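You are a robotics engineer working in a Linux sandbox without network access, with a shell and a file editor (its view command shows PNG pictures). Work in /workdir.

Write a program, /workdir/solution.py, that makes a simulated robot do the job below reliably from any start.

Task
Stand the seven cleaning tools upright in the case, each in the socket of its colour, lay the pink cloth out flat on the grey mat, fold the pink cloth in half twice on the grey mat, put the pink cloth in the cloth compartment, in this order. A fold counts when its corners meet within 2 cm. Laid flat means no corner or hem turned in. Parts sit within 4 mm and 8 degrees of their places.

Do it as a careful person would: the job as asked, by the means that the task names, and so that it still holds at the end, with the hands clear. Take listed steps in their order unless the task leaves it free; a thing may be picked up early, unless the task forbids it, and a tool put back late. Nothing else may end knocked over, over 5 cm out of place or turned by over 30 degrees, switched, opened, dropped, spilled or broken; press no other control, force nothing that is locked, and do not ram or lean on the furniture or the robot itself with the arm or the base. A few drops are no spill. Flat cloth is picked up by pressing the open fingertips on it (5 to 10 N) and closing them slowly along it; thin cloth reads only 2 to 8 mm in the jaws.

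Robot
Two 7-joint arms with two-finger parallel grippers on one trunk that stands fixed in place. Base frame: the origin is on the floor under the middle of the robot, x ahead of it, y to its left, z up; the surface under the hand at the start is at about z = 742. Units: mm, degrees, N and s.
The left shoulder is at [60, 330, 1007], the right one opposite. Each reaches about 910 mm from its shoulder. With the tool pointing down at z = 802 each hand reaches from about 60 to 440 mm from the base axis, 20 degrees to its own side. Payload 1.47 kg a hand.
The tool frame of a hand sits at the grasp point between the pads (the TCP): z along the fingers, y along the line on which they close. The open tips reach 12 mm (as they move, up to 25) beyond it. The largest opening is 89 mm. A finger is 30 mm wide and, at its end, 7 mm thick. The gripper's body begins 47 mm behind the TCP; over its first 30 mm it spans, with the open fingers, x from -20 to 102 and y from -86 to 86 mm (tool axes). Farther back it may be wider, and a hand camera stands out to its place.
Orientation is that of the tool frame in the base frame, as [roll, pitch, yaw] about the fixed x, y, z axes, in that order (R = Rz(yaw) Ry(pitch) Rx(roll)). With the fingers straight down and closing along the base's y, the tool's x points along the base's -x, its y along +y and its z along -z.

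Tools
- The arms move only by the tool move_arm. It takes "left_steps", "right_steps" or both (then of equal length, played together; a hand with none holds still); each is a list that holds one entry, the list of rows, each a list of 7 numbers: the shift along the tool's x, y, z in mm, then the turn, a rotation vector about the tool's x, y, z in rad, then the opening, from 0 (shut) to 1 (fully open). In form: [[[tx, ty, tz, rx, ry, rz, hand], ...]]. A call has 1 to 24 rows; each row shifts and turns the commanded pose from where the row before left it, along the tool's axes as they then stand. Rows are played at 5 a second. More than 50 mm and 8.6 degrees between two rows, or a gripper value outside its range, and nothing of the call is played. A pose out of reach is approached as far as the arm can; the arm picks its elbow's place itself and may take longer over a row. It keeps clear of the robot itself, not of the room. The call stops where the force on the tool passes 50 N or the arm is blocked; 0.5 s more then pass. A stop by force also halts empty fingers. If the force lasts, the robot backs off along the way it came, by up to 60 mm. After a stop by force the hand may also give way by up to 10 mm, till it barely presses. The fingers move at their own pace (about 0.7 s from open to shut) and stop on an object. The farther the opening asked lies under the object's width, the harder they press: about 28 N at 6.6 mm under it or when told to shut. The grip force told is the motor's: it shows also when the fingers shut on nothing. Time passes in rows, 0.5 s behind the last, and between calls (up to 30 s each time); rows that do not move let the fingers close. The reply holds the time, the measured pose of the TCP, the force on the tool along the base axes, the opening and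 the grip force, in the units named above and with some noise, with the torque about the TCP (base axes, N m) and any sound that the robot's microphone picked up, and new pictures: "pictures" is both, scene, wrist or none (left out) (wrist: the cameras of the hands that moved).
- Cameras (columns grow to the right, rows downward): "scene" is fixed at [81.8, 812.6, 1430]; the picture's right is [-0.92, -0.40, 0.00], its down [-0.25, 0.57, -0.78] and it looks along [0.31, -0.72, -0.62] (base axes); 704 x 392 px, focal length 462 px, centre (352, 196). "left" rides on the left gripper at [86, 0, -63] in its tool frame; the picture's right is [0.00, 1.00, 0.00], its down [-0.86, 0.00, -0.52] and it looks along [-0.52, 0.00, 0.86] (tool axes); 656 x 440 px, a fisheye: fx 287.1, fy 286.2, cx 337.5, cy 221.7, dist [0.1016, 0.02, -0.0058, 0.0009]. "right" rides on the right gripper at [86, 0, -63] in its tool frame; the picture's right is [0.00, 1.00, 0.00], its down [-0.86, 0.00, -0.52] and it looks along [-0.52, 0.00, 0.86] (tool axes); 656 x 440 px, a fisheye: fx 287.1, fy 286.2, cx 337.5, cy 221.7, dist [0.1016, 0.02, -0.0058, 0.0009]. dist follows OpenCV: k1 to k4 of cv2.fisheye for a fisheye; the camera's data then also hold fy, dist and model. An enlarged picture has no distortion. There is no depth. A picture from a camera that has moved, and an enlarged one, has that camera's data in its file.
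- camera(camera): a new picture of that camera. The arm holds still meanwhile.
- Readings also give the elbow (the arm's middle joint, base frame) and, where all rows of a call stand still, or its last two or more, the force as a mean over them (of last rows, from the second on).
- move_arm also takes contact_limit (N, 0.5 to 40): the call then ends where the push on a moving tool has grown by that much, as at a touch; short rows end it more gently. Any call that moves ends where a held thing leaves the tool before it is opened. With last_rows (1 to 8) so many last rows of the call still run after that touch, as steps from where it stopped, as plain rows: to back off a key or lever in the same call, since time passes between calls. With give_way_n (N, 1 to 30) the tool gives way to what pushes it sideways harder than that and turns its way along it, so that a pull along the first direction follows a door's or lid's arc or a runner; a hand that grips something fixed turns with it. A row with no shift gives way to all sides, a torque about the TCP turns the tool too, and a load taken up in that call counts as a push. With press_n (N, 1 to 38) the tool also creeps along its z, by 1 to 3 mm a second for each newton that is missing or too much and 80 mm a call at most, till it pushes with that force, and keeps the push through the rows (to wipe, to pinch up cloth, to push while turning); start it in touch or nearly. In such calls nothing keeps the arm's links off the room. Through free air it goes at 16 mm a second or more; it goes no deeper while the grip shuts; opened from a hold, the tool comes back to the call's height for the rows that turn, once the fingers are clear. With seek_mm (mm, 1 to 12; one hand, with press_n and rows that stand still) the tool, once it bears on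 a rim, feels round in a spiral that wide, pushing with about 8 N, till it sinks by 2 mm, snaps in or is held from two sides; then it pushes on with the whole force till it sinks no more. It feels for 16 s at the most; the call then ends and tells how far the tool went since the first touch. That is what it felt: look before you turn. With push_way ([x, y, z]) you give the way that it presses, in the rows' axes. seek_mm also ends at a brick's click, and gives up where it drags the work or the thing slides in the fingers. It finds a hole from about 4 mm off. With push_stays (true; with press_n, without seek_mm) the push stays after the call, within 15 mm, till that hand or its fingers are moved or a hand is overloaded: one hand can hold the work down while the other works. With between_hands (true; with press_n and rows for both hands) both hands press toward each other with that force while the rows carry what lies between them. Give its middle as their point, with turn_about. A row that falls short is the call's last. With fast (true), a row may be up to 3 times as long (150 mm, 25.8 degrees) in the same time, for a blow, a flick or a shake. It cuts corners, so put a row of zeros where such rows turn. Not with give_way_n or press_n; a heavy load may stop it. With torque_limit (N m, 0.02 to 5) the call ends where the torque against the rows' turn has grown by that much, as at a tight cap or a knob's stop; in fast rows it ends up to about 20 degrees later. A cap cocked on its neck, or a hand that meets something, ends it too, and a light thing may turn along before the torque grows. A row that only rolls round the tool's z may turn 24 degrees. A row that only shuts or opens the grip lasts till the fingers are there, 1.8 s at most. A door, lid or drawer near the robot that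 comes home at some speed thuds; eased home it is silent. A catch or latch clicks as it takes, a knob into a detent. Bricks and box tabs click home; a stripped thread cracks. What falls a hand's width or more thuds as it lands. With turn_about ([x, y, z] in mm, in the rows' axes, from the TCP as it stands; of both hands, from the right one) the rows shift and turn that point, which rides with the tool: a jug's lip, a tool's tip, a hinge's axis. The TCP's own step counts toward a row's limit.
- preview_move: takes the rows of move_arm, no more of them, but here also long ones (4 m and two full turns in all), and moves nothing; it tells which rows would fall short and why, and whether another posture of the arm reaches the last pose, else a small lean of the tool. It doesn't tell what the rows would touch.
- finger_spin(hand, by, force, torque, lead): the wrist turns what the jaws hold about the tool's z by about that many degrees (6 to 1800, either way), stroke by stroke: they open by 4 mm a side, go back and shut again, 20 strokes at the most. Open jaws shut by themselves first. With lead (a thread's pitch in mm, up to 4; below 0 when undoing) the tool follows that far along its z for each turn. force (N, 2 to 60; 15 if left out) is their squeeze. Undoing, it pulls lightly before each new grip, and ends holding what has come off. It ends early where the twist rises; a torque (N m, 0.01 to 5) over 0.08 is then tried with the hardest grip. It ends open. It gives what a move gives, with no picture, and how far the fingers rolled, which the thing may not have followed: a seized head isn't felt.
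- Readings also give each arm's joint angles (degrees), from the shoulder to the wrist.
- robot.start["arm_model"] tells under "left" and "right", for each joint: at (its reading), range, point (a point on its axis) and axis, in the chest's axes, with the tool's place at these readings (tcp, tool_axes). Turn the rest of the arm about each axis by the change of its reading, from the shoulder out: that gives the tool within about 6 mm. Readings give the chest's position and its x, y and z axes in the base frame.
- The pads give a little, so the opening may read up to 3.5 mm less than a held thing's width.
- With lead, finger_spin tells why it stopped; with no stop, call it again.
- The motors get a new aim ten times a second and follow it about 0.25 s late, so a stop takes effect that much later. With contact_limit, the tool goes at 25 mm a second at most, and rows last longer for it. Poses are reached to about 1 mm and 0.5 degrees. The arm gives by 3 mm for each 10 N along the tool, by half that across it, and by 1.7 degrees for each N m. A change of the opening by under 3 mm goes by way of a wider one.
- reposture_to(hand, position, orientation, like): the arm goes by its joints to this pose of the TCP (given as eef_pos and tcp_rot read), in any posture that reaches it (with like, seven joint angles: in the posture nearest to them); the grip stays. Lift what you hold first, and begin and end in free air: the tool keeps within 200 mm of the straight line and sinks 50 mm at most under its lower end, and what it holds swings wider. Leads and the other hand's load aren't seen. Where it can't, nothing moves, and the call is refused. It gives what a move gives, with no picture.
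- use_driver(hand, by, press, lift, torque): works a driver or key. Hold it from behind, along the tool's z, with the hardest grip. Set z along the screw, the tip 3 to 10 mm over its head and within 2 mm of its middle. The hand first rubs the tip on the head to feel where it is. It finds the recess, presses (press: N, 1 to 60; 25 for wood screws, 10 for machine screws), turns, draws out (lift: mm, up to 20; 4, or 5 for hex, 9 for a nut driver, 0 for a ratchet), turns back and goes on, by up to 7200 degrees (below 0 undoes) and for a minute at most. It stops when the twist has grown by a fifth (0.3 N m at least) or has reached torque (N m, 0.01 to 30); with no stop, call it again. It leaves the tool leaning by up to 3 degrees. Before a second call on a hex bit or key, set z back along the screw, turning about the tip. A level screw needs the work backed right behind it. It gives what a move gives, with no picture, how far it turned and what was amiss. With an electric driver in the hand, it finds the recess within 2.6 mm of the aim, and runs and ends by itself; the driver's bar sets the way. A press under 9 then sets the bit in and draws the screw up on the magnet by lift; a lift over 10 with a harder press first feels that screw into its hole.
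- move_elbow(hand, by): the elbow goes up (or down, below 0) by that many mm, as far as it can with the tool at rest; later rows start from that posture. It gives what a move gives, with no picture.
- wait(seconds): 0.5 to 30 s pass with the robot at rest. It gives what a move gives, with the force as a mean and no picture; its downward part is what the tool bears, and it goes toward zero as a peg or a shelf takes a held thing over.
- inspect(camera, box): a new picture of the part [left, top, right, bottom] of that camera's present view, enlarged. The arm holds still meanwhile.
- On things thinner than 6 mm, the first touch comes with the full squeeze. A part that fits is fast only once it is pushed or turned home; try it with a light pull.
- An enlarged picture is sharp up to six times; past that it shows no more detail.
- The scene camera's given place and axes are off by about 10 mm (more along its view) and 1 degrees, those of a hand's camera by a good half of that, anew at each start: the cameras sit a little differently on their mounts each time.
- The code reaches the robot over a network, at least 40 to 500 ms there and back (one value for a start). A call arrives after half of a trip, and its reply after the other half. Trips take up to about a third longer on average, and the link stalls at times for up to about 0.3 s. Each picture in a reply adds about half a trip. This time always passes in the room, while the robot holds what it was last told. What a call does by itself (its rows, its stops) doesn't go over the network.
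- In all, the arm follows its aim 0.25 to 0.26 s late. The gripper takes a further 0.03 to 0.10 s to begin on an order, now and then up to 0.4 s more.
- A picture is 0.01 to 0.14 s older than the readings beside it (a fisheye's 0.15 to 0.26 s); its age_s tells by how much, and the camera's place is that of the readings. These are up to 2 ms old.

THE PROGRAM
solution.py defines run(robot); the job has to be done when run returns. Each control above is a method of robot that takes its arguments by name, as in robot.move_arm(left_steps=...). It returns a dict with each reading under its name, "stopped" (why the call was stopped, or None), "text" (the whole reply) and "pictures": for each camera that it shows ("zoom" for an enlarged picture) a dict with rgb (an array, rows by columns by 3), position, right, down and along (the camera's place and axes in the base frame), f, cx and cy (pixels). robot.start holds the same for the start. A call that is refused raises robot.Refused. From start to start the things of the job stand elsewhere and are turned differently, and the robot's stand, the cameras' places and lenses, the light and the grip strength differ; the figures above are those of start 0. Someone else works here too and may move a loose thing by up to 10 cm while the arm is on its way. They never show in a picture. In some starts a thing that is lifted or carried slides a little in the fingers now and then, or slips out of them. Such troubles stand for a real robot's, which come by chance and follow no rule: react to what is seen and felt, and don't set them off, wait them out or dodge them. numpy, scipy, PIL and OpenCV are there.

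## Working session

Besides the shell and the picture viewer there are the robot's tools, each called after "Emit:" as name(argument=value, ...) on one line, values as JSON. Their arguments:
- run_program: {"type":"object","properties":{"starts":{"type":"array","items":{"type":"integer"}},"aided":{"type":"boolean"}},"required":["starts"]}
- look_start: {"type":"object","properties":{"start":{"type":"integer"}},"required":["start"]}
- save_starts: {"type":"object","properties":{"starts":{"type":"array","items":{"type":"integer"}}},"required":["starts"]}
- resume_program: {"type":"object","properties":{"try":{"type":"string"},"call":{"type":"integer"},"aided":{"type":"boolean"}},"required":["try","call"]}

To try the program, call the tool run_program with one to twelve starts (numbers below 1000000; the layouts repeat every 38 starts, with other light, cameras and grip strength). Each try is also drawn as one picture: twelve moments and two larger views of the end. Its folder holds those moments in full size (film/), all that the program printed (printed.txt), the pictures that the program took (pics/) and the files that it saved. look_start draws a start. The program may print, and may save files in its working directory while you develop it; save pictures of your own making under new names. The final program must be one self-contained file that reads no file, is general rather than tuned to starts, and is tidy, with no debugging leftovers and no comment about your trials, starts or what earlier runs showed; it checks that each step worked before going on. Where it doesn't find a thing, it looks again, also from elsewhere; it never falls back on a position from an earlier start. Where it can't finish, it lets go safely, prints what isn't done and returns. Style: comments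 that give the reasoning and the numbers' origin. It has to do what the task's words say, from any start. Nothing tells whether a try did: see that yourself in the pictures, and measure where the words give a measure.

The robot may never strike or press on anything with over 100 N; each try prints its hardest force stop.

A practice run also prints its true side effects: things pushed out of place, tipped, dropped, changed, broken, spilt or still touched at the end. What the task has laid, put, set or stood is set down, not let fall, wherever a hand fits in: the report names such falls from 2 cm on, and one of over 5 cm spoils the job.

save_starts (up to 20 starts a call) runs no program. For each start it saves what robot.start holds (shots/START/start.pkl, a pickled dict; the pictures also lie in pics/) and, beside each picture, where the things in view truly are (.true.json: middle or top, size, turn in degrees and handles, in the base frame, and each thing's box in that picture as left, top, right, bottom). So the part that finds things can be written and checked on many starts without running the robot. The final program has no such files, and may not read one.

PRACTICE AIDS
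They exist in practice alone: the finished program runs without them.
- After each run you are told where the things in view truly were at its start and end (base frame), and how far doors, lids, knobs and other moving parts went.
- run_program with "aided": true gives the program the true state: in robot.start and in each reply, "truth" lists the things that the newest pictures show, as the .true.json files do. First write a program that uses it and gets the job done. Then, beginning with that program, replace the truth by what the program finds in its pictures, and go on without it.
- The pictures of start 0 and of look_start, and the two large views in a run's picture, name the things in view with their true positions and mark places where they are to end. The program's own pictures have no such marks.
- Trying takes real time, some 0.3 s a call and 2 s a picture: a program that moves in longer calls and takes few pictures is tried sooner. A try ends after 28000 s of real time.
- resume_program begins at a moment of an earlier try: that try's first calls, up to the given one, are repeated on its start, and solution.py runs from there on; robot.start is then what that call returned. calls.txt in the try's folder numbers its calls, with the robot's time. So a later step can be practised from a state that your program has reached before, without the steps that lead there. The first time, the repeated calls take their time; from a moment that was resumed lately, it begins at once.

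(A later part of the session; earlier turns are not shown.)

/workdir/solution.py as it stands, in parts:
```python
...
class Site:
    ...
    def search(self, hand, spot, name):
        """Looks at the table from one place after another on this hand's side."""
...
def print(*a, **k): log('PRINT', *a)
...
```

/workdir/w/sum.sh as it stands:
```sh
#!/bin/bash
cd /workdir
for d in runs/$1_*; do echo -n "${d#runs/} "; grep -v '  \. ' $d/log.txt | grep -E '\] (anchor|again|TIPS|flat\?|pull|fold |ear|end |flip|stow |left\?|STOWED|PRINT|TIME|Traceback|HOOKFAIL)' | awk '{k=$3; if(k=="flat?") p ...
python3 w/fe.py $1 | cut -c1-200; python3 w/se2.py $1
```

Emit:
run_program(starts=[304,305,306,307,308,309,310,311,312,313,314,315], aided=true)

```text
start 304: the program ran to its end; ended at 1312 s after 780 calls; force stops 0; side effects: none; picture: runs/100_start304/film.png
truly, at the start (base frame, mm): black kit case middle [540.0, 179.0, 755.0], turned 2.0 degrees; blue screen spray middle [298.0, 127.0, 788.0], turned -58.0 degrees; red air duster middle [310.0, 374.0, 792.0], turned -61.0 degrees; purple dropper bottle middle [314.0, 265.0, 779.0], turned 150.0 degrees; yellow keyboard brush middle [262.0, 317.0, 783.0], turned -74.0 degrees; green gel pot middle [362.0, 463.0, 768.0], turned -102.0 degrees; orange swab tube middle [295.0, 69.0, 782.0], turned -18.0 degrees; teal lens pen middle [287.0, 18.0, 780.0], turned -5.0 degrees; pink cloth middle [400.0, -199.0, 762.0], its own corners [[334.0, -134.0, 757.0], [370.0, -204.0, 743.0], [356.0, -232.0, 774.0], [461.0, -152.0, 743.0]], 22% lying open; grey mat top [410.0, -155.0, 742.0], turned -90.0 degrees; cloth compartment top [595.0, 181.0, 746.0], turned 2.0 degrees
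truly, at the end (base frame, mm): black kit case middle [535.0, 184.0, 755.0], turned 1.0 degrees; blue screen spray middle [412.0, 244.0, 794.0], turned -24.0 degrees; red air duster middle [412.0, 183.0, 798.0], turned -31.0 degrees; purple dropper bottle middle [414.0, 120.0, 785.0], turned 84.0 degrees; yellow keyboard brush middle [464.0, 253.0, 789.0], turned -57.0 degrees; green gel pot middle [465.0, 207.0, 774.0], turned -143.0 degrees; orange swab tube middle [467.0, 157.0, 788.0], turned -42.0 degrees; teal lens pen middle [467.0, 113.0, 784.0], turned 35.0 degrees; pink cloth middle [373.0, -143.0, 747.0], its own corners [[313.0, -71.0, 762.0], [332.0, -79.0, 762.0], [308.0, -98.0, 744.0], [323.0, -68.0, 757.0]], 27% lying open; grey mat top [410.0, -155.0, 742.0], turned -90.0 degrees; cloth compartment top [590.0, 186.0, 746.0], turned 1.0 degrees; teal t-shirt middle [238.0, 836.0, 784.0], its own corners (two of the hem, then the upper outer ends) [[145.0, 828.0, 744.0], [249.0, 855.0, 742.0], [158.0, 708.0, 752.0], [170.0, 896.0, 741.0]], the middle of its top edge [349.0, 804.0, 744.0], 12% lying open

start 305: the program ran to its end; ended at 1321 s after 738 calls; force stops 0; side effects: none; picture: runs/100_start305/film.png
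truly, at the start (base frame, mm): black kit case middle [655.0, 244.0, 755.0], turned -17.0 degrees; blue screen spray middle [418.0, 184.0, 788.0], turned -10.0 degrees; red air duster middle [422.0, 253.0, 792.0], turned 133.0 degrees; purple dropper bottle middle [390.0, 127.0, 779.0], turned -93.0 degrees; yellow keyboard brush middle [484.0, 425.0, 783.0], turned -102.0 degrees; green gel pot middle [545.0, 433.0, 768.0], turned 121.0 degrees; orange swab tube middle [403.0, 461.0, 782.0], turned -68.0 degrees; teal lens pen middle [372.0, 388.0, 778.0], turned 64.0 degrees; pink cloth middle [525.0, -115.0, 762.0], its own corners [[452.0, -50.0, 761.0], [508.0, -105.0, 743.0], [482.0, -160.0, 745.0], [592.0, -44.0, 743.0]], 28% lying open; grey mat top [560.0, -105.0, 742.0], turned -90.0 degrees; cloth compartment top [707.0, 228.0, 746.0], turned -17.0 degrees
truly, at the end (base frame, mm): black kit case middle [654.0, 245.0, 755.0], turned -17.0 degrees; blue screen spray middle [556.0, 339.0, 794.0], turned 28.0 degrees; red air duster middle [537.0, 280.0, 798.0], turned 62.0 degrees; purple dropper bottle middle [520.0, 221.0, 785.0], turned -25.0 degrees; yellow keyboard brush middle [608.0, 330.0, 789.0], turned -45.0 degrees; green gel pot middle [595.0, 286.0, 774.0], turned 104.0 degrees; orange swab tube middle [581.0, 241.0, 788.0], turned -22.0 degrees; teal lens pen middle [567.0, 199.0, 784.0], turned 39.0 degrees; pink cloth middle [487.0, -132.0, 749.0], its own corners [[574.0, -99.0, 759.0], [556.0, -52.0, 755.0], [368.0, -50.0, 742.0], [389.0, -241.0, 748.0]], 56% lying open; grey mat top [560.0, -105.0, 742.0], turned -90.0 degrees; cloth compartment top [707.0, 229.0, 746.0], turned -17.0 degrees; light switch rocker middle [886.0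, -280.0, 1143.0], turned to 7.0 degrees (shut -7.0, open 7.0)
truly, parts that move: light switch rocker turns from -7 (shut) to 7 (open) degrees: 7 at the start, 7 to 7 on the way, 7 at the end

start 306: the program ran to its end; ended at 1328 s after 775 calls; force stops 0; side effects: none; picture: runs/100_start306/film.png
truly, at the start (base frame, mm): black kit case middle [669.0, 285.0, 755.0], turned 95.0 degrees; blue screen spray middle [388.0, 422.0, 788.0], turned 140.0 degrees; red air duster middle [393.0, 68.0, 792.0], turned -86.0 degrees; purple dropper bottle middle [438.0, 152.0, 779.0], turned 37.0 degrees; yellow keyboard brush middle [469.0, 254.0, 783.0], turned -109.0 degrees; green gel pot middle [459.0, 370.0, 768.0], turned 162.0 degrees; orange swab tube middle [512.0, 222.0, 782.0], turned 167.0 degrees; teal lens pen middle [386.0, 183.0, 778.0], turned 171.0 degrees; pink cloth middle [533.0, -196.0, 762.0], its own corners [[459.0, -138.0, 757.0], [520.0, -186.0, 743.0], [504.0, -253.0, 762.0], [578.0, -103.0, 743.0]], 29% lying open; grey mat top [510.0, -155.0, 742.0], turned -90.0 degrees; cloth compartment top [664.0, 339.0, 746.0], turned 95.0 degrees
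truly, at the end (base frame, mm): black kit case middle [669.0, 285.0, 755.0], turned 95.0 degrees; blue screen spray middle [619.0, 157.0, 794.0], turned 86.0 degrees; red air duster middle [680.0, 163.0, 798.0], turned -21.0 degrees; purple dropper bottle middle [743.0, 168.0, 785.0], turned 42.0 degrees; yellow keyboard brush middle [607.0, 210.0, 789.0], turned -97.0 degrees; green gel pot middle [653.0, 213.0, 774.0], turned 145.0 degrees; orange swab tube middle [701.0, 217.0, 788.0], turned 171.0 degrees; teal lens pen middle [743.0, 222.0, 784.0], turned 151.0 degrees; pink cloth middle [526.0, -164.0, 744.0], its own corners [[399.0, -309.0, 746.0], [659.0, -280.0, 743.0], [654.0, -17.0, 743.0], [394.0, -36.0, 743.0]], 99% lying open; grey mat top [510.0, -155.0, 742.0], turned -90.0 degrees; cloth compartment top [664.0, 339.0, 746.0], turned 95.0 degrees; light switch rocker middle [836.0, -330.0, 1143.0], turned to 7.0 degrees (shut -7.0, open 7.0)
truly, parts that move: light switch rocker turns from -7 (shut) to 7 (open) degrees: 7 at the start, 7 to 7 on the way, 7 at the end

start 307: the program ran to its end; ended at 1353 s after 767 calls; force stops 0; side effects: none; picture: runs/100_start307/film.png
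truly, at the start (base frame, mm): black kit case middle [672.0, 315.0, 755.0], turned 13.0 degrees; blue screen spray middle [553.0, 66.0, 788.0], turned 11.0 degrees; red air duster middle [450.0, 151.0, 792.0], turned -50.0 degrees; purple dropper bottle middle [428.0, -56.0, 781.0], turned -80.0 degrees; yellow keyboard brush middle [443.0, 336.0, 783.0], turned -77.0 degrees; green gel pot middle [453.0, 438.0, 768.0], turned 4.0 degrees; orange swab tube middle [562.0, 144.0, 782.0], turned -163.0 degrees; teal lens pen middle [466.0, 382.0, 778.0], turned -94.0 degrees; pink cloth middle [561.0, -197.0, 761.0], its own corners [[505.0, -134.0, 760.0], [548.0, -186.0, 743.0], [507.0, -233.0, 763.0], [634.0, -123.0, 743.0]], 28% lying open; grey mat top [560.0, -155.0, 742.0], turned -90.0 degrees; cloth compartment top [726.0, 327.0, 746.0], turned 13.0 degrees
truly, at the end (base frame, mm): black kit case middle [666.0, 308.0, 755.0], turned 12.0 degrees; blue screen spray middle [535.0, 343.0, 794.0], turned 41.0 degrees; red air duster middle [546.0, 282.0, 798.0], turned -76.0 degrees; purple dropper bottle middle [558.0, 221.0, 785.0], turned -57.0 degrees; yellow keyboard brush middle [585.0, 362.0, 789.0], turned -164.0 degrees; green gel pot middle [593.0, 317.0, 774.0], turned -55.0 degrees; orange swab tube middle [604.0, 269.0, 788.0], turned 155.0 degrees; teal lens pen middle [613.0, 226.0, 784.0], turned -108.0 degrees; pink cloth middle [480.0, -188.0, 745.0], its own corners [[414.0, -323.0, 751.0], [383.0, -69.0, 743.0], [601.0, -47.0, 751.0], [592.0, -302.0, 743.0]], 81% lying open; grey mat top [560.0, -155.0, 742.0], turned -90.0 degrees; cloth compartment top [720.0, 319.0, 746.0], turned 12.0 degrees; teal t-shirt middle [388.0, 836.0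, 784.0], its own corners (two of the hem, then the upper outer ends) [[295.0, 828.0, 744.0], [399.0, 855.0, 742.0], [308.0, 708.0, 752.0], [320.0, 896.0, 741.0]], the middle of its top edge [499.0, 804.0, 744.0], 12% lying open; light switch rocker middle [886.0, -330.0, 1143.0], turned to 7.0 degrees (shut -7.0, open 7.0)
truly, parts that move: light switch rocker turns from -7 (shut) to 7 (open) degrees: 7 at the start, 7 to 7 on the way, 7 at the end

start 308: the program ran to its end; ended at 751 s after 518 calls; force stops 1, the hardest at 50 N; side effects: none; picture: runs/100_start308/film.png
truly, at the start (base frame, mm): black kit case middle [718.0, 302.0, 755.0], turned 44.0 degrees; blue screen spray middle [492.0, 196.0, 788.0], turned 156.0 degrees; red air duster middle [598.0, 531.0, 792.0], turned 18.0 degrees; purple dropper bottle middle [480.0, 323.0, 779.0], turned -3.0 degrees; yellow keyboard brush middle [434.0, 333.0, 783.0], turned -75.0 degrees; green gel pot middle [496.0, 499.0, 768.0], turned 178.0 degrees; orange swab tube middle [497.0, 370.0, 782.0], turned 173.0 degrees; teal lens pen middle [446.0, 446.0, 778.0], turned 94.0 degrees; pink cloth middle [662.0, -2.0, 762.0], its own corners [[577.0, 43.0, 750.0], [634.0, -9.0, 743.0], [624.0, -56.0, 754.0], [714.0, 90.0, 743.0]], 24% lying open; grey mat top [610.0, -55.0, 742.0], turned -90.0 degrees; cloth compartment top [757.0, 340.0, 746.0], turned 44.0 degrees
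truly, at the end (base frame, mm): black kit case middle [718.0, 302.0, 755.0], turned 44.0 degrees; blue screen spray middle [587.0, 262.0, 794.0], turned -173.0 degrees; red air duster middle [547.0, 457.0, 792.0], turned 51.0 degrees; purple dropper bottle middle [673.0, 173.0, 785.0], turned -52.0 degrees; yellow keyboard brush middle [621.0, 304.0, 789.0], turned -120.0 degrees; green gel pot middle [651.0, 270.0, 774.0], turned 155.0 degrees; orange swab tube middle [686.0, 236.0, 788.0], turned 144.0 degrees; teal lens pen middle [715.0, 204.0, 784.0], turned 66.0 degrees; pink cloth middle [662.0, -2.0, 762.0], its own corners [[577.0, 43.0, 750.0], [634.0, -9.0, 743.0], [624.0, -56.0, 754.0], [714.0, 90.0, 743.0]], 24% lying open; grey mat top [610.0, -55.0, 742.0], turned -90.0 degrees; cloth compartment top [757.0, 340.0, 746.0], turned 44.0 degrees

start 309: the program ran to its end; ended at 1565 s after 788 calls; force stops 0; side effects: none; picture: runs/100_start309/film.png
truly, at the start (base frame, mm): black kit case middle [719.0, 250.0, 755.0], turned 79.0 degrees; blue screen spray middle [391.0, -15.0, 790.0], turned 78.0 degrees; red air duster middle [469.0, 352.0, 792.0], turned 9.0 degrees; purple dropper bottle middle [466.0, 104.0, 779.0], turned 108.0 degrees; yellow keyboard brush middle [528.0, 201.0, 783.0], turned -69.0 degrees; green gel pot middle [456.0, 187.0, 768.0], turned -11.0 degrees; orange swab tube middle [517.0, 92.0, 782.0], turned -8.0 degrees; teal lens pen middle [386.0, 180.0, 778.0], turned 68.0 degrees; pink cloth middle [586.0, -175.0, 761.0], its own corners [[544.0, -101.0, 759.0], [581.0, -163.0, 743.0], [524.0, -189.0, 769.0], [678.0, -117.0, 743.0]], 27% lying open; grey mat top [560.0, -155.0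, 742.0], turned -90.0 degrees; cloth compartment top [729.0, 304.0, 746.0], turned 79.0 degrees
truly, at the end (base frame, mm): black kit case middle [719.0, 250.0, 755.0], turned 79.0 degrees; blue screen spray middle [636.0, 140.0, 794.0], turned 71.0 degrees; red air duster middle [697.0, 129.0, 798.0], turned 17.0 degrees; purple dropper bottle middle [758.0, 118.0, 785.0], turned 120.0 degrees; yellow keyboard brush middle [639.0, 193.0, 789.0], turned -67.0 degrees; green gel pot middle [683.0, 186.0, 774.0], turned -5.0 degrees; orange swab tube middle [730.0, 176.0, 788.0], turned 7.0 degrees; teal lens pen middle [774.0, 170.0, 784.0], turned 74.0 degrees; pink cloth middle [441.0, -52.0, 758.0], its own corners [[492.0, -114.0, 756.0], [516.0, -92.0, 758.0], [498.0, -96.0, 743.0], [485.0, -109.0, 743.0]], 18% lying open; grey mat top [560.0, -155.0, 742.0], turned -90.0 degrees; cloth compartment top [729.0, 304.0, 746.0], turned 79.0 degrees; teal t-shirt middle [388.0, 836.0, 784.0], its own corners (two of the hem, then the upper outer ends) [[295.0, 828.0, 744.0], [399.0, 855.0, 742.0], [308.0, 708.0, 752.0], [320.0, 896.0, 741.0]], the middle of its top edge [499.0, 804.0, 744.0], 12% lying open; light switch rocker middle [886.0, -330.0, 1143.0], turned to 7.0 degrees (shut -7.0, open 7.0)
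truly, parts that move: light switch rocker turns from -7 (shut) to 7 (open) degrees: 7 at the start, 7 to 7 on the way, 7 at the end

start 310: the program ran to its end; ended at 1508 s after 856 calls; force stops 0; side effects: none; picture: runs/100_start310/film.png
truly, at the start (base frame, mm): black kit case middle [642.0, 361.0, 755.0], turned -20.0 degrees; blue screen spray middle [555.0, 175.0, 788.0], turned -56.0 degrees; red air duster middle [410.0, 535.0, 792.0], turned -123.0 degrees; purple dropper bottle middle [426.0, 171.0, 779.0], turned 4.0 degrees; yellow keyboard brush middle [403.0, 286.0, 783.0], turned -91.0 degrees; green gel pot middle [480.0, 540.0, 768.0], turned 90.0 degrees; orange swab tube middle [367.0, 194.0, 782.0], turned 66.0 degrees; teal lens pen middle [360.0, 438.0, 778.0], turned -130.0 degrees; pink cloth middle [530.0, -27.0, 762.0], its own corners [[474.0, 36.0, 759.0], [523.0, -15.0, 743.0], [469.0, -57.0, 746.0], [604.0, 40.0, 743.0]], 24% lying open; grey mat top [510.0, -55.0, 742.0], turned -90.0 degrees; cloth compartment top [693.0, 341.0, 746.0], turned -20.0 degrees
truly, at the end (base frame, mm): black kit case middle [642.0, 361.0, 755.0], turned -20.0 degrees; blue screen spray middle [550.0, 461.0, 794.0], turned -24.0 degrees; red air duster middle [529.0, 404.0, 798.0], turned -61.0 degrees; purple dropper bottle middle [505.0, 346.0, 785.0], turned 30.0 degrees; yellow keyboard brush middle [602.0, 450.0, 789.0], turned -15.0 degrees; green gel pot middle [585.0, 407.0, 774.0], turned 70.0 degrees; orange swab tube middle [567.0, 360.0, 788.0], turned 143.0 degrees; teal lens pen middle [553.0, 319.0, 784.0], turned -151.0 degrees; pink cloth middle [424.0, -57.0, 750.0], its own corners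 [[357.0, -3.0, 766.0], [367.0, -5.0, 762.0], [365.0, 9.0, 747.0], [377.0, -4.0, 748.0]], 24% lying open; grey mat top [510.0, -55.0, 742.0], turned -90.0 degrees; cloth compartment top [693.0, 341.0, 746.0], turned -20.0 degrees

start 311: the program ran to its end; ended at 1332 s after 737 calls; force stops 0; side effects: none; picture: runs/100_start311/film.png
truly, at the start (base frame, mm): black kit case middle [619.0, 244.0, 755.0], turned -94.0 degrees; blue screen spray middle [406.0, 447.0, 788.0], turned 42.0 degrees; red air duster middle [441.0, 161.0, 792.0], turned -107.0 degrees; purple dropper bottle middle [427.0, 94.0, 779.0], turned -82.0 degrees; yellow keyboard brush middle [385.0, 283.0, 783.0], turned -88.0 degrees; green gel pot middle [462.0, 234.0, 768.0], turned 141.0 degrees; orange swab tube middle [383.0, 205.0, 782.0], turned 174.0 degrees; teal lens pen middle [472.0, 94.0, 778.0], turned 41.0 degrees; pink cloth middle [587.0, -113.0, 760.0], its own corners [[494.0, -70.0, 757.0], [564.0, -99.0, 743.0], [570.0, -166.0, 765.0], [652.0, -12.0, 743.0]], 32% lying open; grey mat top [560.0, -155.0, 742.0], turned -90.0 degrees; cloth compartment top [615.0, 189.0, 746.0], turned -94.0 degrees
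truly, at the end (base frame, mm): black kit case middle [619.0, 244.0, 755.0], turned -94.0 degrees; blue screen spray middle [689.0, 363.0, 794.0], turned -23.0 degrees; red air duster middle [627.0, 366.0, 798.0], turned -65.0 degrees; purple dropper bottle middle [564.0, 370.0, 785.0], turned -106.0 degrees; yellow keyboard brush middle [691.0, 308.0, 789.0], turned -61.0 degrees; green gel pot middle [647.0, 311.0, 774.0], turned 117.0 degrees; orange swab tube middle [597.0, 315.0, 788.0], turned -167.0 degrees; teal lens pen middle [554.0, 316.0, 784.0], turned 105.0 degrees; pink cloth middle [618.0, 187.0, 753.0], its own corners [[682.0, 246.0, 747.0], [678.0, 245.0, 760.0], [681.0, 244.0, 749.0], [678.0, 249.0, 748.0]], 25% lying open; grey mat top [560.0, -155.0, 742.0], turned -90.0 degrees; cloth compartment top [615.0, 189.0, 746.0], turned -94.0 degrees; teal t-shirt middle [389.0, 836.0, 784.0], its own corners (two of the hem, then the upper outer ends) [[295.0, 828.0, 744.0], [399.0, 855.0, 742.0], [308.0, 708.0, 752.0], [320.0, 896.0, 741.0]], the middle of its top edge [499.0, 804.0, 744.0], 12% lying open
truly, parts that move: light switch rocker turns from -7 (shut) to 7 (open) degrees: 7 at the start, 7 to 7 on the way, 7 at the end

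start 312: the program ran to its end; ended at 1329 s after 669 calls; force stops 0; side effects: kit cloth is still touched; picture: runs/100_start312/film.png
truly, at the start (base frame, mm): black kit case middle [660.0, 287.0, 755.0], turned -88.0 degrees; blue screen spray middle [466.0, 73.0, 790.0], turned 89.0 degrees; red air duster middle [488.0, 285.0, 792.0], turned -172.0 degrees; purple dropper bottle middle [387.0, 194.0, 779.0], turned -157.0 degrees; yellow keyboard brush middle [446.0, 364.0, 783.0], turned -114.0 degrees; green gel pot middle [430.0, 480.0, 768.0], turned 146.0 degrees; orange swab tube middle [402.0, 25.0, 784.0], turned 153.0 degrees; teal lens pen middle [465.0, 411.0, 778.0], turned 138.0 degrees; pink cloth middle [552.0, -129.0, 761.0], its own corners [[457.0, -85.0, 760.0], [519.0, -133.0, 743.0], [520.0, -191.0, 755.0], [593.0, -32.0, 743.0]], 28% lying open; grey mat top [560.0, -105.0, 742.0], turned -90.0 degrees; cloth compartment top [662.0, 232.0, 746.0], turned -88.0 degrees
truly, at the end (base frame, mm): black kit case middle [659.0, 287.0, 755.0], turned -88.0 degrees; blue screen spray middle [717.0, 411.0, 794.0], turned 80.0 degrees; red air duster middle [655.0, 408.0, 798.0], turned -144.0 degrees; purple dropper bottle middle [592.0, 407.0, 785.0], turned -126.0 degrees; yellow keyboard brush middle [725.0, 357.0, 789.0], turned -165.0 degrees; green gel pot middle [680.0, 356.0, 774.0], turned 148.0 degrees; orange swab tube middle [630.0, 355.0, 788.0], turned -162.0 degrees; teal lens pen middle [588.0, 353.0, 784.0], turned 164.0 degrees; pink cloth middle [645.0, -140.0, 753.0], its own corners [[685.0, -177.0, 754.0], [740.0, -48.0, 751.0], [543.0, -33.0, 748.0], [586.0, -209.0, 743.0]], 44%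 lying open; grey mat top [560.0, -105.0, 742.0], turned -90.0 degrees; cloth compartment top [661.0, 232.0, 746.0], turned -88.0 degrees
truly, parts that move: light switch rocker turns from -7 (shut) to 7 (open) degrees: 7 at the start, 7 to 7 on the way, 7 at the end

start 313: the program ran to its end; ended at 1309 s after 730 calls; force stops 0; side effects: none; picture: runs/100_start313/film.png
truly, at the start (base frame, mm): black kit case middle [580.0, 220.0, 755.0], turned -74.0 degrees; blue screen spray middle [399.0, 236.0, 788.0], turned -19.0 degrees; red air duster middle [460.0, 444.0, 792.0], turned 116.0 degrees; purple dropper bottle middle [333.0, 117.0, 779.0], turned -136.0 degrees; yellow keyboard brush middle [421.0, 291.0, 783.0], turned -114.0 degrees; green gel pot middle [369.0, 367.0, 768.0], turned 124.0 degrees; orange swab tube middle [402.0, 175.0, 782.0], turned 165.0 degrees; teal lens pen middle [400.0, 84.0, 778.0], turned 121.0 degrees; pink cloth middle [501.0, -100.0, 762.0], its own corners [[445.0, -28.0, 758.0], [492.0, -92.0, 743.0], [451.0, -143.0, 754.0], [560.0, -18.0, 743.0]], 26% lying open; grey mat top [510.0, -155.0, 742.0], turned -90.0 degrees; cloth compartment top [595.0, 167.0, 746.0], turned -74.0 degrees
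truly, at the end (base frame, mm): black kit case middle [578.0, 219.0, 755.0], turned -74.0 degrees; blue screen spray middle [606.0, 353.0, 794.0], turned -15.0 degrees; red air duster middle [546.0, 338.0, 798.0], turned 135.0 degrees; purple dropper bottle middle [486.0, 321.0, 785.0], turned -97.0 degrees; yellow keyboard brush middle [627.0, 304.0, 789.0], turned -131.0 degrees; green gel pot middle [582.0, 293.0, 774.0], turned 113.0 degrees; orange swab tube middle [535.0, 280.0, 788.0], turned -167.0 degrees; teal lens pen middle [494.0, 267.0, 784.0], turned 132.0 degrees; pink cloth middle [487.0, -191.0, 744.0], its own corners [[611.0, -331.0, 750.0], [617.0, -73.0, 756.0], [355.0, -49.0, 749.0], [353.0, -316.0, 757.0]], 97% lying open; grey mat top [510.0, -155.0, 742.0], turned -90.0 degrees; cloth compartment top [594.0, 166.0, 746.0], turned -74.0 degrees

start 314: the program ran to its end; ended at 945 s after 481 calls; force stops 0; side effects: none; picture: runs/100_start314/film.png
truly, at the start (base frame, mm): black kit case middle [681.0, 278.0, 755.0], turned -108.0 degrees; blue screen spray middle [447.0, 105.0, 788.0], turned -157.0 degrees; red air duster middle [493.0, 511.0, 792.0], turned 150.0 degrees; purple dropper bottle middle [489.0, 290.0, 779.0], turned 87.0 degrees; yellow keyboard brush middle [418.0, 296.0, 783.0], turned -93.0 degrees; green gel pot middle [486.0, 405.0, 768.0], turned 77.0 degrees; orange swab tube middle [421.0, 466.0, 782.0], turned 34.0 degrees; teal lens pen middle [475.0, 162.0, 778.0], turned -31.0 degrees; pink cloth middle [575.0, -145.0, 762.0], its own corners [[519.0, -71.0, 754.0], [561.0, -137.0, 745.0], [524.0, -190.0, 747.0], [643.0, -75.0, 743.0]], 27% lying open; grey mat top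 [560.0, -105.0, 742.0], turned -90.0 degrees; cloth compartment top [665.0, 225.0, 746.0], turned -108.0 degrees
truly, at the end (base frame, mm): black kit case middle [681.0, 278.0, 755.0], turned -108.0 degrees; blue screen spray middle [777.0, 376.0, 794.0], turned -102.0 degrees; red air duster middle [719.0, 393.0, 798.0], turned 132.0 degrees; purple dropper bottle middle [658.0, 414.0, 785.0], turned 100.0 degrees; yellow keyboard brush middle [768.0, 323.0, 789.0], turned -103.0 degrees; green gel pot middle [725.0, 337.0, 774.0], turned 68.0 degrees; orange swab tube middle [678.0, 351.0, 788.0], turned 7.0 degrees; teal lens pen middle [637.0, 364.0, 784.0], turned 8.0 degrees; pink cloth middle [656.0, 220.0, 751.0], its own corners [[707.0, 150.0, 756.0], [711.0, 144.0, 747.0], [707.0, 145.0, 754.0], [706.0, 147.0, 755.0]], 24% lying open; grey mat top [560.0, -105.0, 742.0], turned -90.0 degrees; cloth compartment top [665.0, 225.0, 746.0], turned -108.0 degrees
truly, parts that move: light switch rocker turns from -7 (shut) to 7 (open) degrees: 7 at the start, 7 to 7 on the way, 7 at the end

start 315: the program ran to its end; ended at 1985 s after 1256 calls; force stops 0; side effects: none; picture: runs/100_start315/film.png
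truly, at the start (base frame, mm): black kit case middle [752.0, 428.0, 755.0], turned -96.0 degrees; blue screen spray middle [471.0, 375.0, 788.0], turned 94.0 degrees; red air duster middle [535.0, 472.0, 792.0], turned 56.0 degrees; purple dropper bottle middle [509.0, 177.0, 781.0], turned 13.0 degrees; yellow keyboard brush middle [452.0, 460.0, 783.0], turned -55.0 degrees; green gel pot middle [463.0, 653.0, 768.0], turned 159.0 degrees; orange swab tube middle [476.0, 262.0, 782.0], turned -103.0 degrees; teal lens pen middle [528.0, 328.0, 778.0], turned 57.0 degrees; pink cloth middle [613.0, 65.0, 763.0], its own corners [[540.0, 122.0, 769.0], [594.0, 78.0, 743.0], [584.0, 11.0, 776.0], [631.0, 164.0, 743.0]], 28% lying open; grey mat top [610.0, 45.0, 742.0], turned -90.0 degrees; cloth compartment top [746.0, 373.0, 746.0], turned -96.0 degrees
truly, at the end (base frame, mm): black kit case middle [752.0, 428.0, 755.0], turned -96.0 degrees; blue screen spray middle [824.0, 544.0, 794.0], turned 110.0 degrees; red air duster middle [764.0, 550.0, 798.0], turned 64.0 degrees; purple dropper bottle middle [701.0, 556.0, 785.0], turned 51.0 degrees; yellow keyboard brush middle [828.0, 489.0, 789.0], turned -55.0 degrees; green gel pot middle [781.0, 494.0, 774.0], turned 133.0 degrees; orange swab tube middle [732.0, 499.0, 788.0], turned -86.0 degrees; teal lens pen middle [691.0, 503.0, 784.0], turned 87.0 degrees; pink cloth middle [750.0, 373.0, 756.0], its own corners [[805.0, 312.0, 754.0], [785.0, 311.0, 748.0], [798.0, 299.0, 747.0], [801.0, 308.0, 748.0]], 21% lying open; grey mat top [610.0, 45.0, 742.0], turned -90.0 degrees; cloth compartment top [746.0, 373.0, 746.0], turned -96.0 degrees
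```

```bash
cd /workdir; w/sum.sh 100
```

```text
100_304 <[5990s] the purple dropper bottle has been moved> 23 +l 78 p100 p<[367588s] the left arm fell short> 97 p101 p101 p102 p<[445721s] the left arm fell short> 100 ear 100 E81 p82 p82 p87 E74 p87 p92 p98 p<[7011172s] the left arm fell short> 100 ear 100 fold flip 27 TIME 
100_305 28 +l 66 p78 p90 p94 p91 p95 p97 E87 p102 p101 fold flip T19/33 T26/33 26 +l 31 +r 56 TIME 
100_306 30 87 p102 p102 fold flip T8/11 T12/11 T6/11 stow left?0.0 T5/9 <[441746s] FORCED [2, 3, 5, 5, 7, 9]> STOWEDFalse 23 72 p92 p94 p93 p93 p97 p99 ear 99 ear 99 ear 99 E89 p103 p102 ear 102 TIME 
100_307 28 80 p101 p102 ear 102 fold flip T2/19 T7/19 T18/19 stow left?0.0 T43/31 STOWEDFalse <[471800s] the cloth is no longer where it was> <[486824s] the cloth is no longer where it was> <[501847s] the cloth is no longer where it was> <[516869s] the cloth is no longer where it was> <[532896s] the cloth is no longer where it was> <[547921s] the cloth is no longer where it was> <[562944s] the cloth is no longer where it was> <[577965s] the cloth is no longer where it was> 19 +l 59 84 TIME 
100_308 <[6092s] the green gel pot is no longer where it was> <[210309s] stopped in row 5 (left hand): the held thing left the tool; > <[248365s] stopped in row 4 (left hand): the force on the tool passed i> <[318474s] the red air duster is no longer where it was> <[340504s] the red air duster is no longer where it was> <[362535s] the red air duster is no longer where it was> <[384566s] the red air duster is no longer where it was> <[406597s] the red air duster is no longer where it was> <[428626s] the red air duster is no longer where it was> <[450656s] the red air duster is no longer where it was> <[472686s] the red air duster is no longer where it was> <[494716s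] the red air duster is no 
100_309 28 80 p82 p81 p103 fold flip T14/16 T13/16 T11/16 stow left?0.74 <[428788s] a corner of the cloth stayed on the mat> 22 +l +r +l +r 88 p102 fold 83 p102 fold flip T8/15 T8/15 T9/15 stow left?0.0 T30/31 STOWEDFalse 18 TIME 
100_310 <[6092s] the green gel pot is no longer where it was> 25 72 p99 p102 fold flip T8/25 T21/25 24 85 p102 ear 102 fold flip 26 74 p83 p86 p86 E76 p101 ear 101 ear 101 ear 101 fold flip T16/26 T10/26 T24/26 25 TIME 
100_311 33 88 p102 p102 fold flip T6/12 T8/12 T12/12 stow left?0.0 T20/31 STOWEDFalse 24 <[487851s] the cloth hangs bunched up> 26 82 p102 p102 fold flip T6/5 T9/5 T5/5 stow left?0.0 T7/13 T10/13 T10/13 STOWEDTrue <[7371332s] The kit is packed.> 
100_312 28 +r +r +r 77 p101 p102 fold flip T22/22 26 34 E+l +r 47 TIME 
100_313 26 +r +r 82 p96 p99 fold flip T6/15 T13/15 T11/15 stow left?0.0 T12/53 T16/53 T14/53 <[498847s] FORCED [6, 12, 17, 42, 43, 53]> STOWEDFalse 24 +l 70 p75 p80 E82 p100 TIME 
100_314 27 74 p95 p98 p102 fold flip T3/7 T4/7 T3/7 stow left?0.0 T10/11 T11/11 T14/11 STOWEDTrue <[481945s] The kit is packed.> 
100_315 28 80 p100 p101 fold flip T4/8 T7/8 T3/8 stow left?0.0 T16/20 T15/20 T20/20 STOWEDFalse <[455725s] the cloth is no longer where it was> <[471748s] the cloth is no longer where it was> <[486772s] the cloth is no longer where it was> <[501796s] the cloth is no longer where it was> <[516820s] the cloth is no longer where it was> <[531844s] the cloth is no longer where it was> <[546868s] the cloth is no longer where it was> <[561892s] the cloth is no longer where it was> <[576912s] the cloth is no longer where it was> <[591936s] the cloth is no longer where it was> <[606961s] the cloth is no longer where it was> <[621983s] the cloth is no longer where it was> <[6361007s] the cloth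 is no 

100_304 [12,12] g2.5 g2.2 o19 o22 F1:21 [11,-4,16][-20,-3,8] s[136,138,268,279] m8 F2:35 [[15,30,13],[5,27,18],[24,19,18]] s[134,138,144,165] m12
100_305 [12,11] g2.5 g3.3 o26 o26 F1:25 [12,-22,5][0,-3,0] s[123,140,275,279] m8 F2:33 [[15,-24,1],[14,9,7],[13,3,10]] s[138,138,142,146] m8 g9.6 g3.0 g3.2 g3.9 g2.4 g3.1 g3.2 g3.6 g2.7
100_306 [12,12] g3.6 g3.1 o7 o7 F1:6 [0,-1,2][1,4,5] s[125,126,274,277] m8 F2:11 [[-1,1,1],[8,3,7],[6,3,9]] s[128,130,139,143] m3
100_307 [12,12] g3.1 g2.3 o12 o18 F1:18 [-1,-3,0][5,1,18] s[123,142,272,277] m6 F2:19 [[0,2,1],[-7,-3,3],[-13,-3,14]] s[139,140,141,141] m3
100_309 [12,12] g3.2 g3.4 o3 o10 F1:11 [0,1,1][2,-6,10] s[125,126,276,277] m6 F2:16 [[-1,0,1],[8,8,3],[8,3,14]] s[128,129,137,145] m5
100_309 [12,12] g3.1 g10.8 F1:0 
100_309 [12,12] g3.0 g2.3 o9 o16 F1:15 [-2,-6,3][1,-8,13] s[122,142,274,280] m4 F2:15 [[7,0,0],[4,-5,0],[-1,-7,11]] s[137,139,140,143] m4
100_310 [12,12] g3.3 g3.1 o11 o17 F1:18 [6,8,3][-7,1,17] s[125,130,274,278] m6 F2:25 [[6,5,0],[10,-4,4],[3,3,25]] s[127,132,141,142] m2 g9.8 g2.8 g2.5
100_310 [12,12] g2.8 g3.9 o10 o13 F1:14 [5,-5,8][-4,-9,10] s[121,144,274,278] m6 F2:27 [[11,25,5],[5,25,6],[13,16,14]] s[132,134,142,156] m10 g9.9 g2.9 g3.3 g3.2 g2.3
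100_310 [12,12] g3.0 g2.5 o18 o19 F1:19 [13,-15,2][11,6,8] s[121,139,274,276] m8 F2:26 [[12,-13,1],[2,-14,15],[-8,-12,19]] s[134,138,141,143] m7
100_311 [12,12] g3.1 g3.2 o4 o9 F1:10 [4,0,2][3,-5,9] s[125,126,274,276] m8 F2:12 [[3,0,2],[2,-3,5],[1,-6,11]] s[128,129,139,139] m3
100_311 [12,12] g2.2 g2.1 o4 o4 F1:4 [-2,-1,1][2,-3,3] s[137,140,273,280] m3 F2:5 [[0,3,2],[-2,-1,2],[-3,-1,4]] s[132,139,140,146] m2
100_312 [11,11] g2.9 g2.5 o7 o8 F1:10 [1,4,4][7,-1,8] s[121,144,268,278] m11 F2:22 [[0,4,3],[-13,-10,9],[-15,-9,13]] s[137,137,141,143] m10 g5.5 g1.9 g2.4 g2.0 g9.1 g2.0 g8.5 g3.2 g8.0
100_313 [11,12] g3.3 g3.8 o6 o9 F1:11 [2,0,2][1,-1,11] s[125,126,272,278] m6 F2:15 [[1,1,1],[6,-2,5],[5,-2,14]] s[125,129,139,141] m2
100_314 [12,12] g3.1 g3.6 o5 o4 F1:5 [-1,-4,0][-1,2,5] s[126,126,272,277] m5 F2:7 [[0,3,1],[0,6,4],[-1,4,6]] s[126,130,139,141] m2
100_315 [12,12] g3.6 g3.4 o7 o9 F1:11 [4,0,2][4,2,11] s[125,126,271,274] m8 F2:8 [[3,1,1],[6,-1,4],[4,2,7]] s[121,132,138,141] m4
100_306 0.0 4.2 P 11 ( -9, -2, 1) (-11, -2, 2) ( -7,  6, 8) ( -8,  4,10) |H 28 [-11. -19. -28.] |S  9 ( -1,  2, 5) ( -1,  2, 7) (  1,  0, 9)
100_307 0.0 3.4 P 19 ( -3,  8, 1) ( -4, 10, 2) ( -6,  1, 4) (-11, -3,15) |H224 [-206. -213. -220.] |S 31 (-20, 11, 0) (-24,  4, 0) (-32,  1, 1)
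100_309 0.0 3.2 P 16 ( -6, -7, 1) ( -7, -8, 2) ( -7,  4, 4) ( -3,  1,15) |H 23 [-18. -11. -20.] |S 31 ( -3, 31,-6) (  0, 32,-4) ( -7, 29,-4)
100_309 0.0 4.1 P 15 (-11,  4, 3) ( -6,  9, 3) ( -4,  3, 3) ( -6, -2,14) |H 23 [ 2.  9. 20.] |S 31 (  4,  2,-2) (  7,  3, 0) (  7,-29, 4)
100_311 0.0 3.4 P 12 (-12,  3, 1) (-10,  6, 3) ( -9,  3, 6) ( -7,  0,12) |H 41 [-14. -20. -38.] |S 31 (  3,  4, 1) (  9, -2, 6) ( 21,-14,19)
100_311 0.0 4.0 P  5 ( -9,  2, 6) (-11,  4, 8) (-10,  0, 8) (-11, -1,10) |H 24 [-11.  -9. -23.] |S 13 (  2,  1, 2) (  1, -5, 1) (  4, -2,13)
100_313 0.0 6.0 P 15 (-12, -3, 1) (-12, -1, 2) ( -7,  1, 6) ( -7,  0,15) |H 41 [-18. -28. -39.] |S 53 (-37,-38, 1) (-31,-30, 8) (-26,-31,13)
100_314 0.0 4.0 P  7 ( -8, -2, 1) (-11, -1, 2) (-13,  1, 5) (-12, -1, 7) |H 20 [-17. -12. -20.] |S 11 (  3,  3, 7) (  5,  3, 8) (  7,  1, 9)
100_315 0.0 4.4 P  8 (-12, -2, 1) (-11,  1, 2) ( -8,  2, 5) (-11,  2, 8) |H 19 [-14. -14. -18.] |S 20 (-18, -2,-1) (-13,-10, 0) (-12,-16, 6)
```

```bash
cd /workdir; ls old; ls runs/100_start311 | tr '\n' ' '; for r in 077 081; do d=$(ls -d runs/${r}_* | head -1); ls $d | grep -v -E 'png|pkl' | tr '\n' ' '; done
```

```text
50_clothsee.py
55_handling_pleat.py
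57_corners.py
60_cloth.py
60_cloth_pleat.py
60_cloth_scoop.py
clean_0835.py
src_0050
src_0140
src_0200
src_0230
src_0255
src_0400
src_0650
src_0812
src_0900
src_2230
src_2340
b0384.png b0663.png c0384.png c0663.png calls.txt film film.png k0408.png k0687.png log.txt m0375.pkl m0375.png m0379.pkl m0379.png m0383.pkl m0383.png m0654.pkl m0654.png m0658.pkl m0658.png m0662.pkl m0662.png n0434.pkl n0434.png n0712.pkl n0712.png n0716.pkl n0716.png n0720.pkl n0720.png o0217.pkl o0217.png o0221.pkl o0221.png o0248.pkl o0248.png o0267.pkl o0267.png o0288.pkl o0288.png o0305.pkl o0305.png o0322.pkl o0322.png o0355.pkl o0355.png o0370.pkl o0370.png o0384.pkl o0430.pkl o0430.png o0458.pkl o0458.png o0462.pkl o0462.png o0487.pkl o0487.png o0500.pkl o0500.png o0504.pkl o0504.png o0529.pkl o0529.png o0548.pkl o0548.png o0569.pkl o0569.png o0586.pkl o0586.png o0603.pkl o0603.png o0635.pkl o0635.png o0649.pkl o0649.png o0663.pkl o0708.pkl o0708.png pics printed.txt s0411.png s0689.png solution.py t0360.png t0640.png calls.txt film log.txt pics printed.txt solution.py calls.txt film log.txt pics printed.txt solution.py 
```

```bash
cd /workdir; python3 w/se2.py 077 081 097 098 099 2>&1 | cut -c1-190
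```

```text
077_40  0.0 4.4 P  7 (-12,  0, 1) (-11, -1, 3) ( -7,  3, 4) ( -7,  4, 6) |H 21 [ -4.  -9. -21.] |S 11 (  1,  1, 2) (  5,  3, 6) (  8,  0, 8)
077_41  0.0 2.1 P 13 ( -7,  6, 1) ( -5,  4, 3) ( -5, -3, 8) (  0,  9,11) |H 22 [ -7. -21. -15.] |S 19 (-19,  2, 0) (-17, -6, 1) (-16,  9, 4)
077_43  0.0 3.3 P 11 ( -9,  1, 1) (-10,  6, 2) ( -9, -1, 9) (-11, -1,11) |H 20 [-12. -14. -20.] |S 12 ( -1,  4, 5) (  2, -4, 8) (  6, -6, 9)
077_58  0.0 3.5 P  7 ( -7,  1, 1) ( -8, -3, 6) (-11,  3, 7) ( -5,  2, 8) |H 21 [ -7. -12. -19.] |S 18 ( -2, 10, 5) ( -1, 12, 8) (  7, 14, 9)
077_60  10. 6.6 P  8 (-12,  1, 1) (-13,  2, 2) (-12,  0, 7) (-14,  0, 9) |H 29 [ -8. -12. -27.] |S 19 (-14, 11, 2) ( -6,  1,11) ( -6, -4,12)
077_71  0.0 5.3 P 17 (-11,  3, 1) (-10, -2, 1) ( -9,  3, 3) ( -5,  7,15) |H 31 [ 19.   7. -12.] |S 15 (  7, -5,-3) (  7,-12,-2) ( 11,-11, 5)
077_74  0.0 5.1 P 16 ( -5,  0, 1) ( -4, -4, 1) ( -7,  2, 2) (  8, -1, 9) |H 23 [  6.   7. -16.] |S 11 (  2,  4, 1) (  3,  2, 2) (  9, -1, 7)
081_38  0.0 6.0 P 19 ( -8, -5, 1) ( -1, -8,11) ( -6,  3,12) ( -1, -2,19) |H 16 [-13. -13. -13.] |S 13 (  4,  3, 5) (  4,  1, 9) (  9, -1,10)
081_42  0.0 6.2 P 12 ( -8,  2, 1) (-10,  0, 3) ( -3, -4, 4) ( -8, -3,12) |H 30 [-15. -15. -30.] |S 18 (-10,  0, 5) (-10, -9, 4) ( -9,-13, 9)
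081_44  0.0 4.7 P 15 ( -3, -4, 1) ( -5, 10, 1) ( -3, -4, 8) ( -6, -1,12) |H243 [-219. -224. -239.] |S 76 (-44, 62, 0) (-47, 42, 0) (-49, 44, 4)
081_46  0.0 3.6 P 11 (-10,  3, 1) (-11,  5, 5) ( -1,  1, 8) ( -7,  2, 9) |H 18 [ -9. -11. -18.] |S 19 (  2, 12, 6) ( 16,  8, 7) ( 13,  1, 8)
081_51  0.0 3.0 P 21 ( -8,  5, 1) (  7,-10, 2) ( -4, -4, 3) ( -1,  8, 9) |H 28 [ 12.  -6. -16.] |S 12 ( 10,  1,-1) (  3, -1, 2) (  5,  3,10)
081_55  0.0 4.1 P 24 ( -7, -5, 1) (  5, 14,12) ( -4,  1,13) ( -4,  1,16) |H 13 [ 6. -3.  0.] |S 17 (  7,  7, 1) (  0, -6, 1) ( -3, -8, 2)
081_60  10. 5.5 P 16 ( -6,  4, 1) (-10,  7, 7) ( -7,  1,15) ( -9,  5,17) |H198 [-190. -195. -196.] |S 53 (-18, 51, 0) (-14, 40, 4) (-15, 33, 4)
081_73  0.0 5.2 P 14 ( -8,  1, 1) ( -7, -1, 3) ( -2,  2, 3) ( -3, 10,11) |H 19 [-19. -11. -10.] |S 16 ( 10, -5,10) (  6, -4, 7) ( 11, 10, 7)
097_154 0.0 3.7 P  9 (-10,  0, 1) ( -9, -2, 3) ( -6,  4, 8) ( -7,  1,10) |H 25 [ -5. -17. -22.] |S 12 (  0,  6, 0) (  3,  1, 6) (  3, -4, 7)
097_156 0.0 6.1 P  6 ( -9,  0, 2) ( -7,  5, 4) ( -9, -1, 6) (-10,  2, 8) |H 30 [-17. -25. -30.] |S 15 (  5, -1, 9) (  3, -5,10) (  5, -5,14)
097_158 0.0 3.3 P 12 ( -9, -3, 1) (-10, -4, 3) ( -5,  7, 5) ( -8,  5,10) |H 26 [ -8. -14. -25.] |S 17 (  2, -5, 1) (  8,  2, 4) (  9, -1,15)
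097_158 0.0 3.1 P 29 (-16,  8, 1) (-13, -4, 9) ( -9,  0,17) ( -9,  2,29) |H 26 [ -8. -14. -25.] |S 17 (  2, -5, 1) (  8,  2, 4) (  9, -1,15)
097_161 0.0 4.7 P 14 ( -4,  2, 1) ( -4,  9, 1) ( -7,  0, 8) (-11,  1,11) |H240 [-204. -211. -235.] |S 54 ( -7, 38, 0) (-12, 45, 3) (-10, 50,19)
097_170 0.0 5.6 P  7 (-10, -1, 1) (-11, -2, 5) (-12,  3, 6) ( -8, -1, 8) |H 32 [-14. -18. -32.] |S 14 ( -3,  3, 6) (  3,  4, 8) (  7,  5,12)
097_172 0.0 2.2 P 24 ( -2, 11, 1) (  5, -1, 9) (  0,-11,11) ( -4, 13,11) |H 17 [-14.   1.  -7.] |S 18 (  7, -2, 4) ( -1, -4, 5) (  1, 13,-1)
097_175 0.0 5.9 P 12 ( -8, -7, 1) (-10,  5, 1) (-11,  0, 2) ( -5, -7, 3) |H 24 [-18. -22. -17.] |S 16 (  3, -3, 2) (  5, -7, 3) (  9,-13, 0)
097_180 0.0 3.6 P 11 ( -6,  0, 1) ( -5, -4, 1) ( -8,  7, 2) ( -1,  7, 4) |H 11 [-4.  7.  6.] |S  8 (  0, -2, 1) (  1,  6, 0) (  3,  6, 1)
097_184 0.0 5.6 P  6 ( -6, -5, 1) ( -7, -3, 2) ( -4,  0, 4) ( -8, -1, 5) |H 21 [  1.  -6. -20.] |S 14 (  2,  3, 4) (  6,  0, 9) (  8, -4,12)
/workdir/runs/097_start186 TypeError("'NoneType' object is not subscriptable")
/workdir/runs/097_start186 TypeError("'NoneType' object is not subscriptable")
098_238 0.0 6.0 P 12 (-11,  3, 1) (-14,  5, 2) (-13, -2, 6) ( -7,  9, 7) |H 36 [ -7. -13. -36.] |S 18 (-13, -9, 0) ( -9,-12, 1) (  0,  0, 9)
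098_242 0.0 4.5 P 11 (-17, -1, 1) (-15, -1, 3) (-13,  0, 6) (-12, -4,11) |H 20 [-12.  -9. -19.] |S 30 (-16, 19, 0) (-14, 23, 2) (-14, 27, 5)
098_245 0.0 3.4 P 17 (-12,  1, 1) ( -3,  0,10) ( -8, -3,11) ( -7, 10,15) |H 27 [-11. -20. -19.] |S 16 (  7, -8, 8) ( 13, -5,10) ( 10, -8, 8)
098_249 0.0 5.1 P 29 ( -9,  4, 1) (-11,  6, 2) ( -4,  5, 9) (  4,-10,21) |H 51 [-16. -10. -28.] |S 44 ( -1,  8, 9) (  8,  1, 9) ( 34,-16,22)
098_250 0.0 5.0 P 19 ( -9,  7, 1) ( -9,  7, 3) (-11,  1, 7) ( -6,  0,19) |H 25 [ -3. -10. -25.] |S 22 ( -2,  5, 1) (  0, -1,11) (  5, -9,18)
098_255 0.0 5.2 P 10 (-11, -9, 1) ( -8,  1, 3) ( -8, -8, 3) ( -6, -5, 4) |H 32 [-11. -12. -32.] |S 21 (  5,  8, 6) (  3,  5, 3) ( 19, -8, 6)
098_261 0.0 4.8 P 17 ( -9,  3, 1) ( -7, -2, 1) ( -6, 15, 1) ( -9,  9, 3) |H 18 [-1. 16.  0.] |S 13 (  2, -4, 0) (  2,  8, 0) (  1,  9, 4)
098_263 0.0 5.8 P 11 (-14, -2, 1) (-12, -4, 3) (-11,  2, 7) ( -9,  6, 8) |H 27 [  4.  -7. -23.] |S 14 (  4, -3, 2) (  9, -4, 8) ( 10, -4,10)
099_268 0.0 3.6 P 10 (-10,  1, 1) ( -6,  4, 3) ( -5,  0, 8) ( -8, -1,11) |H 27 [ -2. -12. -25.] |S 28 (  0,  4, 2) (  6, -8,11) ( 13,-18,14)
099_270 0.0 4.2 P  8 ( -4,  0, 1) (-11,  0, 3) ( -8, -2, 4) (-10, -1, 7) |H 39 [-26. -21. -39.] |S 17 ( -4, -9, 3) ( -1,-17, 0) ( -1,-15, 6)
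099_270 0.0 7.3 P 23 (-16,  2,12) (-12, 12,16) (-13,  0,20) (-16, -1,35) |H 39 [-26. -21. -39.] |S 17 ( -4, -9, 3) ( -1,-17, 0) ( -1,-15, 6)
099_273 0.0 3.7 P 11 (-11, -1, 1) (-11,  2, 2) (-14, -3, 5) ( -9,  3,12) |H 30 [-11. -25. -30.] |S 12 (  0,  8, 0) (  2,  1, 8) (  5,  5,10)
099_276 0.0 5.2 P  7 ( -4,  2, 1) ( -6,  3, 2) ( -8, -3, 4) ( -8,  1, 4) |H  9 [-7.  1. -8.] |S 13 (  1,  6, 5) (  8, -5, 5) (  5,  2, 7)
099_276 0.0 4.0 P 14 ( -8,  7, 1) (-13,  5, 5) ( -8, 13, 6) (-14,  0, 7) |H  9 [-8. -7.  1.] |S 13 (  5,  2, 7) (  1,  6, 5) (  8, -5, 5)
099_281 0.0 6.6 P 13 ( -8, -3, 1) ( -8, -2, 3) ( -6,  4,11) ( -9,  2,14) |H 28 [-12. -19. -28.] |S 13 (  0,  2, 4) (  3,  0, 9) (  4,  1,13)
```

```bash
cd /workdir; f=$(ls -d runs/081_* | head -1)/solution.py; grep -n '^PACKET_PATH' $f; python3 - $f <<'E'
import sys,re
t=open(sys.argv[1]).read()
for n in ('stow','pat','release'):
    m=re.search(r'    def %s\(self.*?(?=\n    def |\nclass )'%n,t,re.S)
    print(m and m.group())
E
python3 w/mont.py 4 400 runs/100_start311/n0434.png runs/100_start311/s0411.png $(ls runs/100_start313/n*.png) $(ls runs/100_start313/s*.png|head -1) $(ls runs/100_start309/n*.png|head -1) $(ls runs/100_start309/s*.png|tail -1) $(ls runs/100_start315/n*.png|head -3) $(ls runs/100_start315/s*.png|head -1)
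```

```text
2029:PACKET_PATH = ((152, 290, -45), (152, 180, -45), (136, 135, -40), (85, 75, -30), (28, 30, -15), (0, 12, -5))
    def stow(self, outline):
        """The fingers stand on the mat either side of the packet's loose corner, so they gather
        up all four layers just where these have to stay together. Hanging from there, it is laid
        down along a diagonal of the compartment."""
        hand = self.rig.left
        self.rig.rest(self.rig.right)
        self.site.check_case(hand)
        case = self.site.case
        corner = max(outline.quad, key=lambda point: point @ toward(self.trails).sum(axis=0))
        turn = bearing(outline.quad.mean(axis=0) - corner)
        frame = Frame(corner + PACKET_BITE * toward(turn), turn)
        options = [(abs(tilt) / 3, Pose.putting(finger_reach(PACKET_GAP) * UP, at_height(frame.middle, MAT_Z + corner_drop(tilt)),
                                                yaw, tilt * toward(turn)))
                   for tilt in (0, -10, -20, 10) for yaw in (turn, turn + 180)]
        plans = []
        for (cost, poses), diagonal in itertools.product(self.pinches({hand: options}, PACKET_GAP), (45, -45, 135, -135)):
            hold, trail = Hold(frame, poses), case.turn + diagonal
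            goal = Frame(case.to_base(COMPARTMENT_AT) - (96 - PACKET_BITE) * toward(trail), trail)
            with suppress(Setback):
                strain = sum(shortfall(hold.ideal(goal, *station)) for station in PACKET_PATH)
                plans.append((cost + abs(diagonal) / 180 + strain / 40, hold, goal))
        hold, goal = self.choose(plans, PACKET_PATH, "put the cloth away")
        log('stow', hold.frame.turn, goal.turn, goal.turn - case.turn, hold.leaning, [length(p.lean) for p in hold.poses.values()], [shortfall(hold.ideal(goal, *station)) for station in PACKET_PATH])
        self.hover(hold, outline, PACKET_GAP)
        self.pat(hold, frame)
        self.pinch(hold.poses)
        self.rig.move(*(together(hold.at(frame, 0.6 * back, *rest), stride=25) for back, *rest in PACKET_PATH[-3::-1]))
        self.lay(hold, goal, PACKET_PATH)
        self.release([hand])
        self.pat(hold, goal, CASE_FLOOR)

    def pat(self, hold, frame, ground=MAT_Z):
        """Where the cloth was held its upper layers stay arched, till they are pressed down."""
        poses = hold.at(frame, 20, ground - MAT_Z + 4)
        self.rig.move(together(poses, 50, gap=0, rows=4))
        self.press(poses, DRAW)
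        self.rig.move(together(poses, 40, stride=10), together(poses, HOVER, gap=PACKET_GAP, rows=4))

    def release(self, hand):
        tool, gap = self.held(hand), hand.gap + 2 * SIDE_ROOM
        del self.loads[hand]
        self.rig.move(hand.to(gap=gap), hand.to(rows=2))
        self.rig.move(hand.to(hand.pose + (tool.hull()[:, 2].max() + 30 - hand.tip[2]) * UP, stride=12))
```

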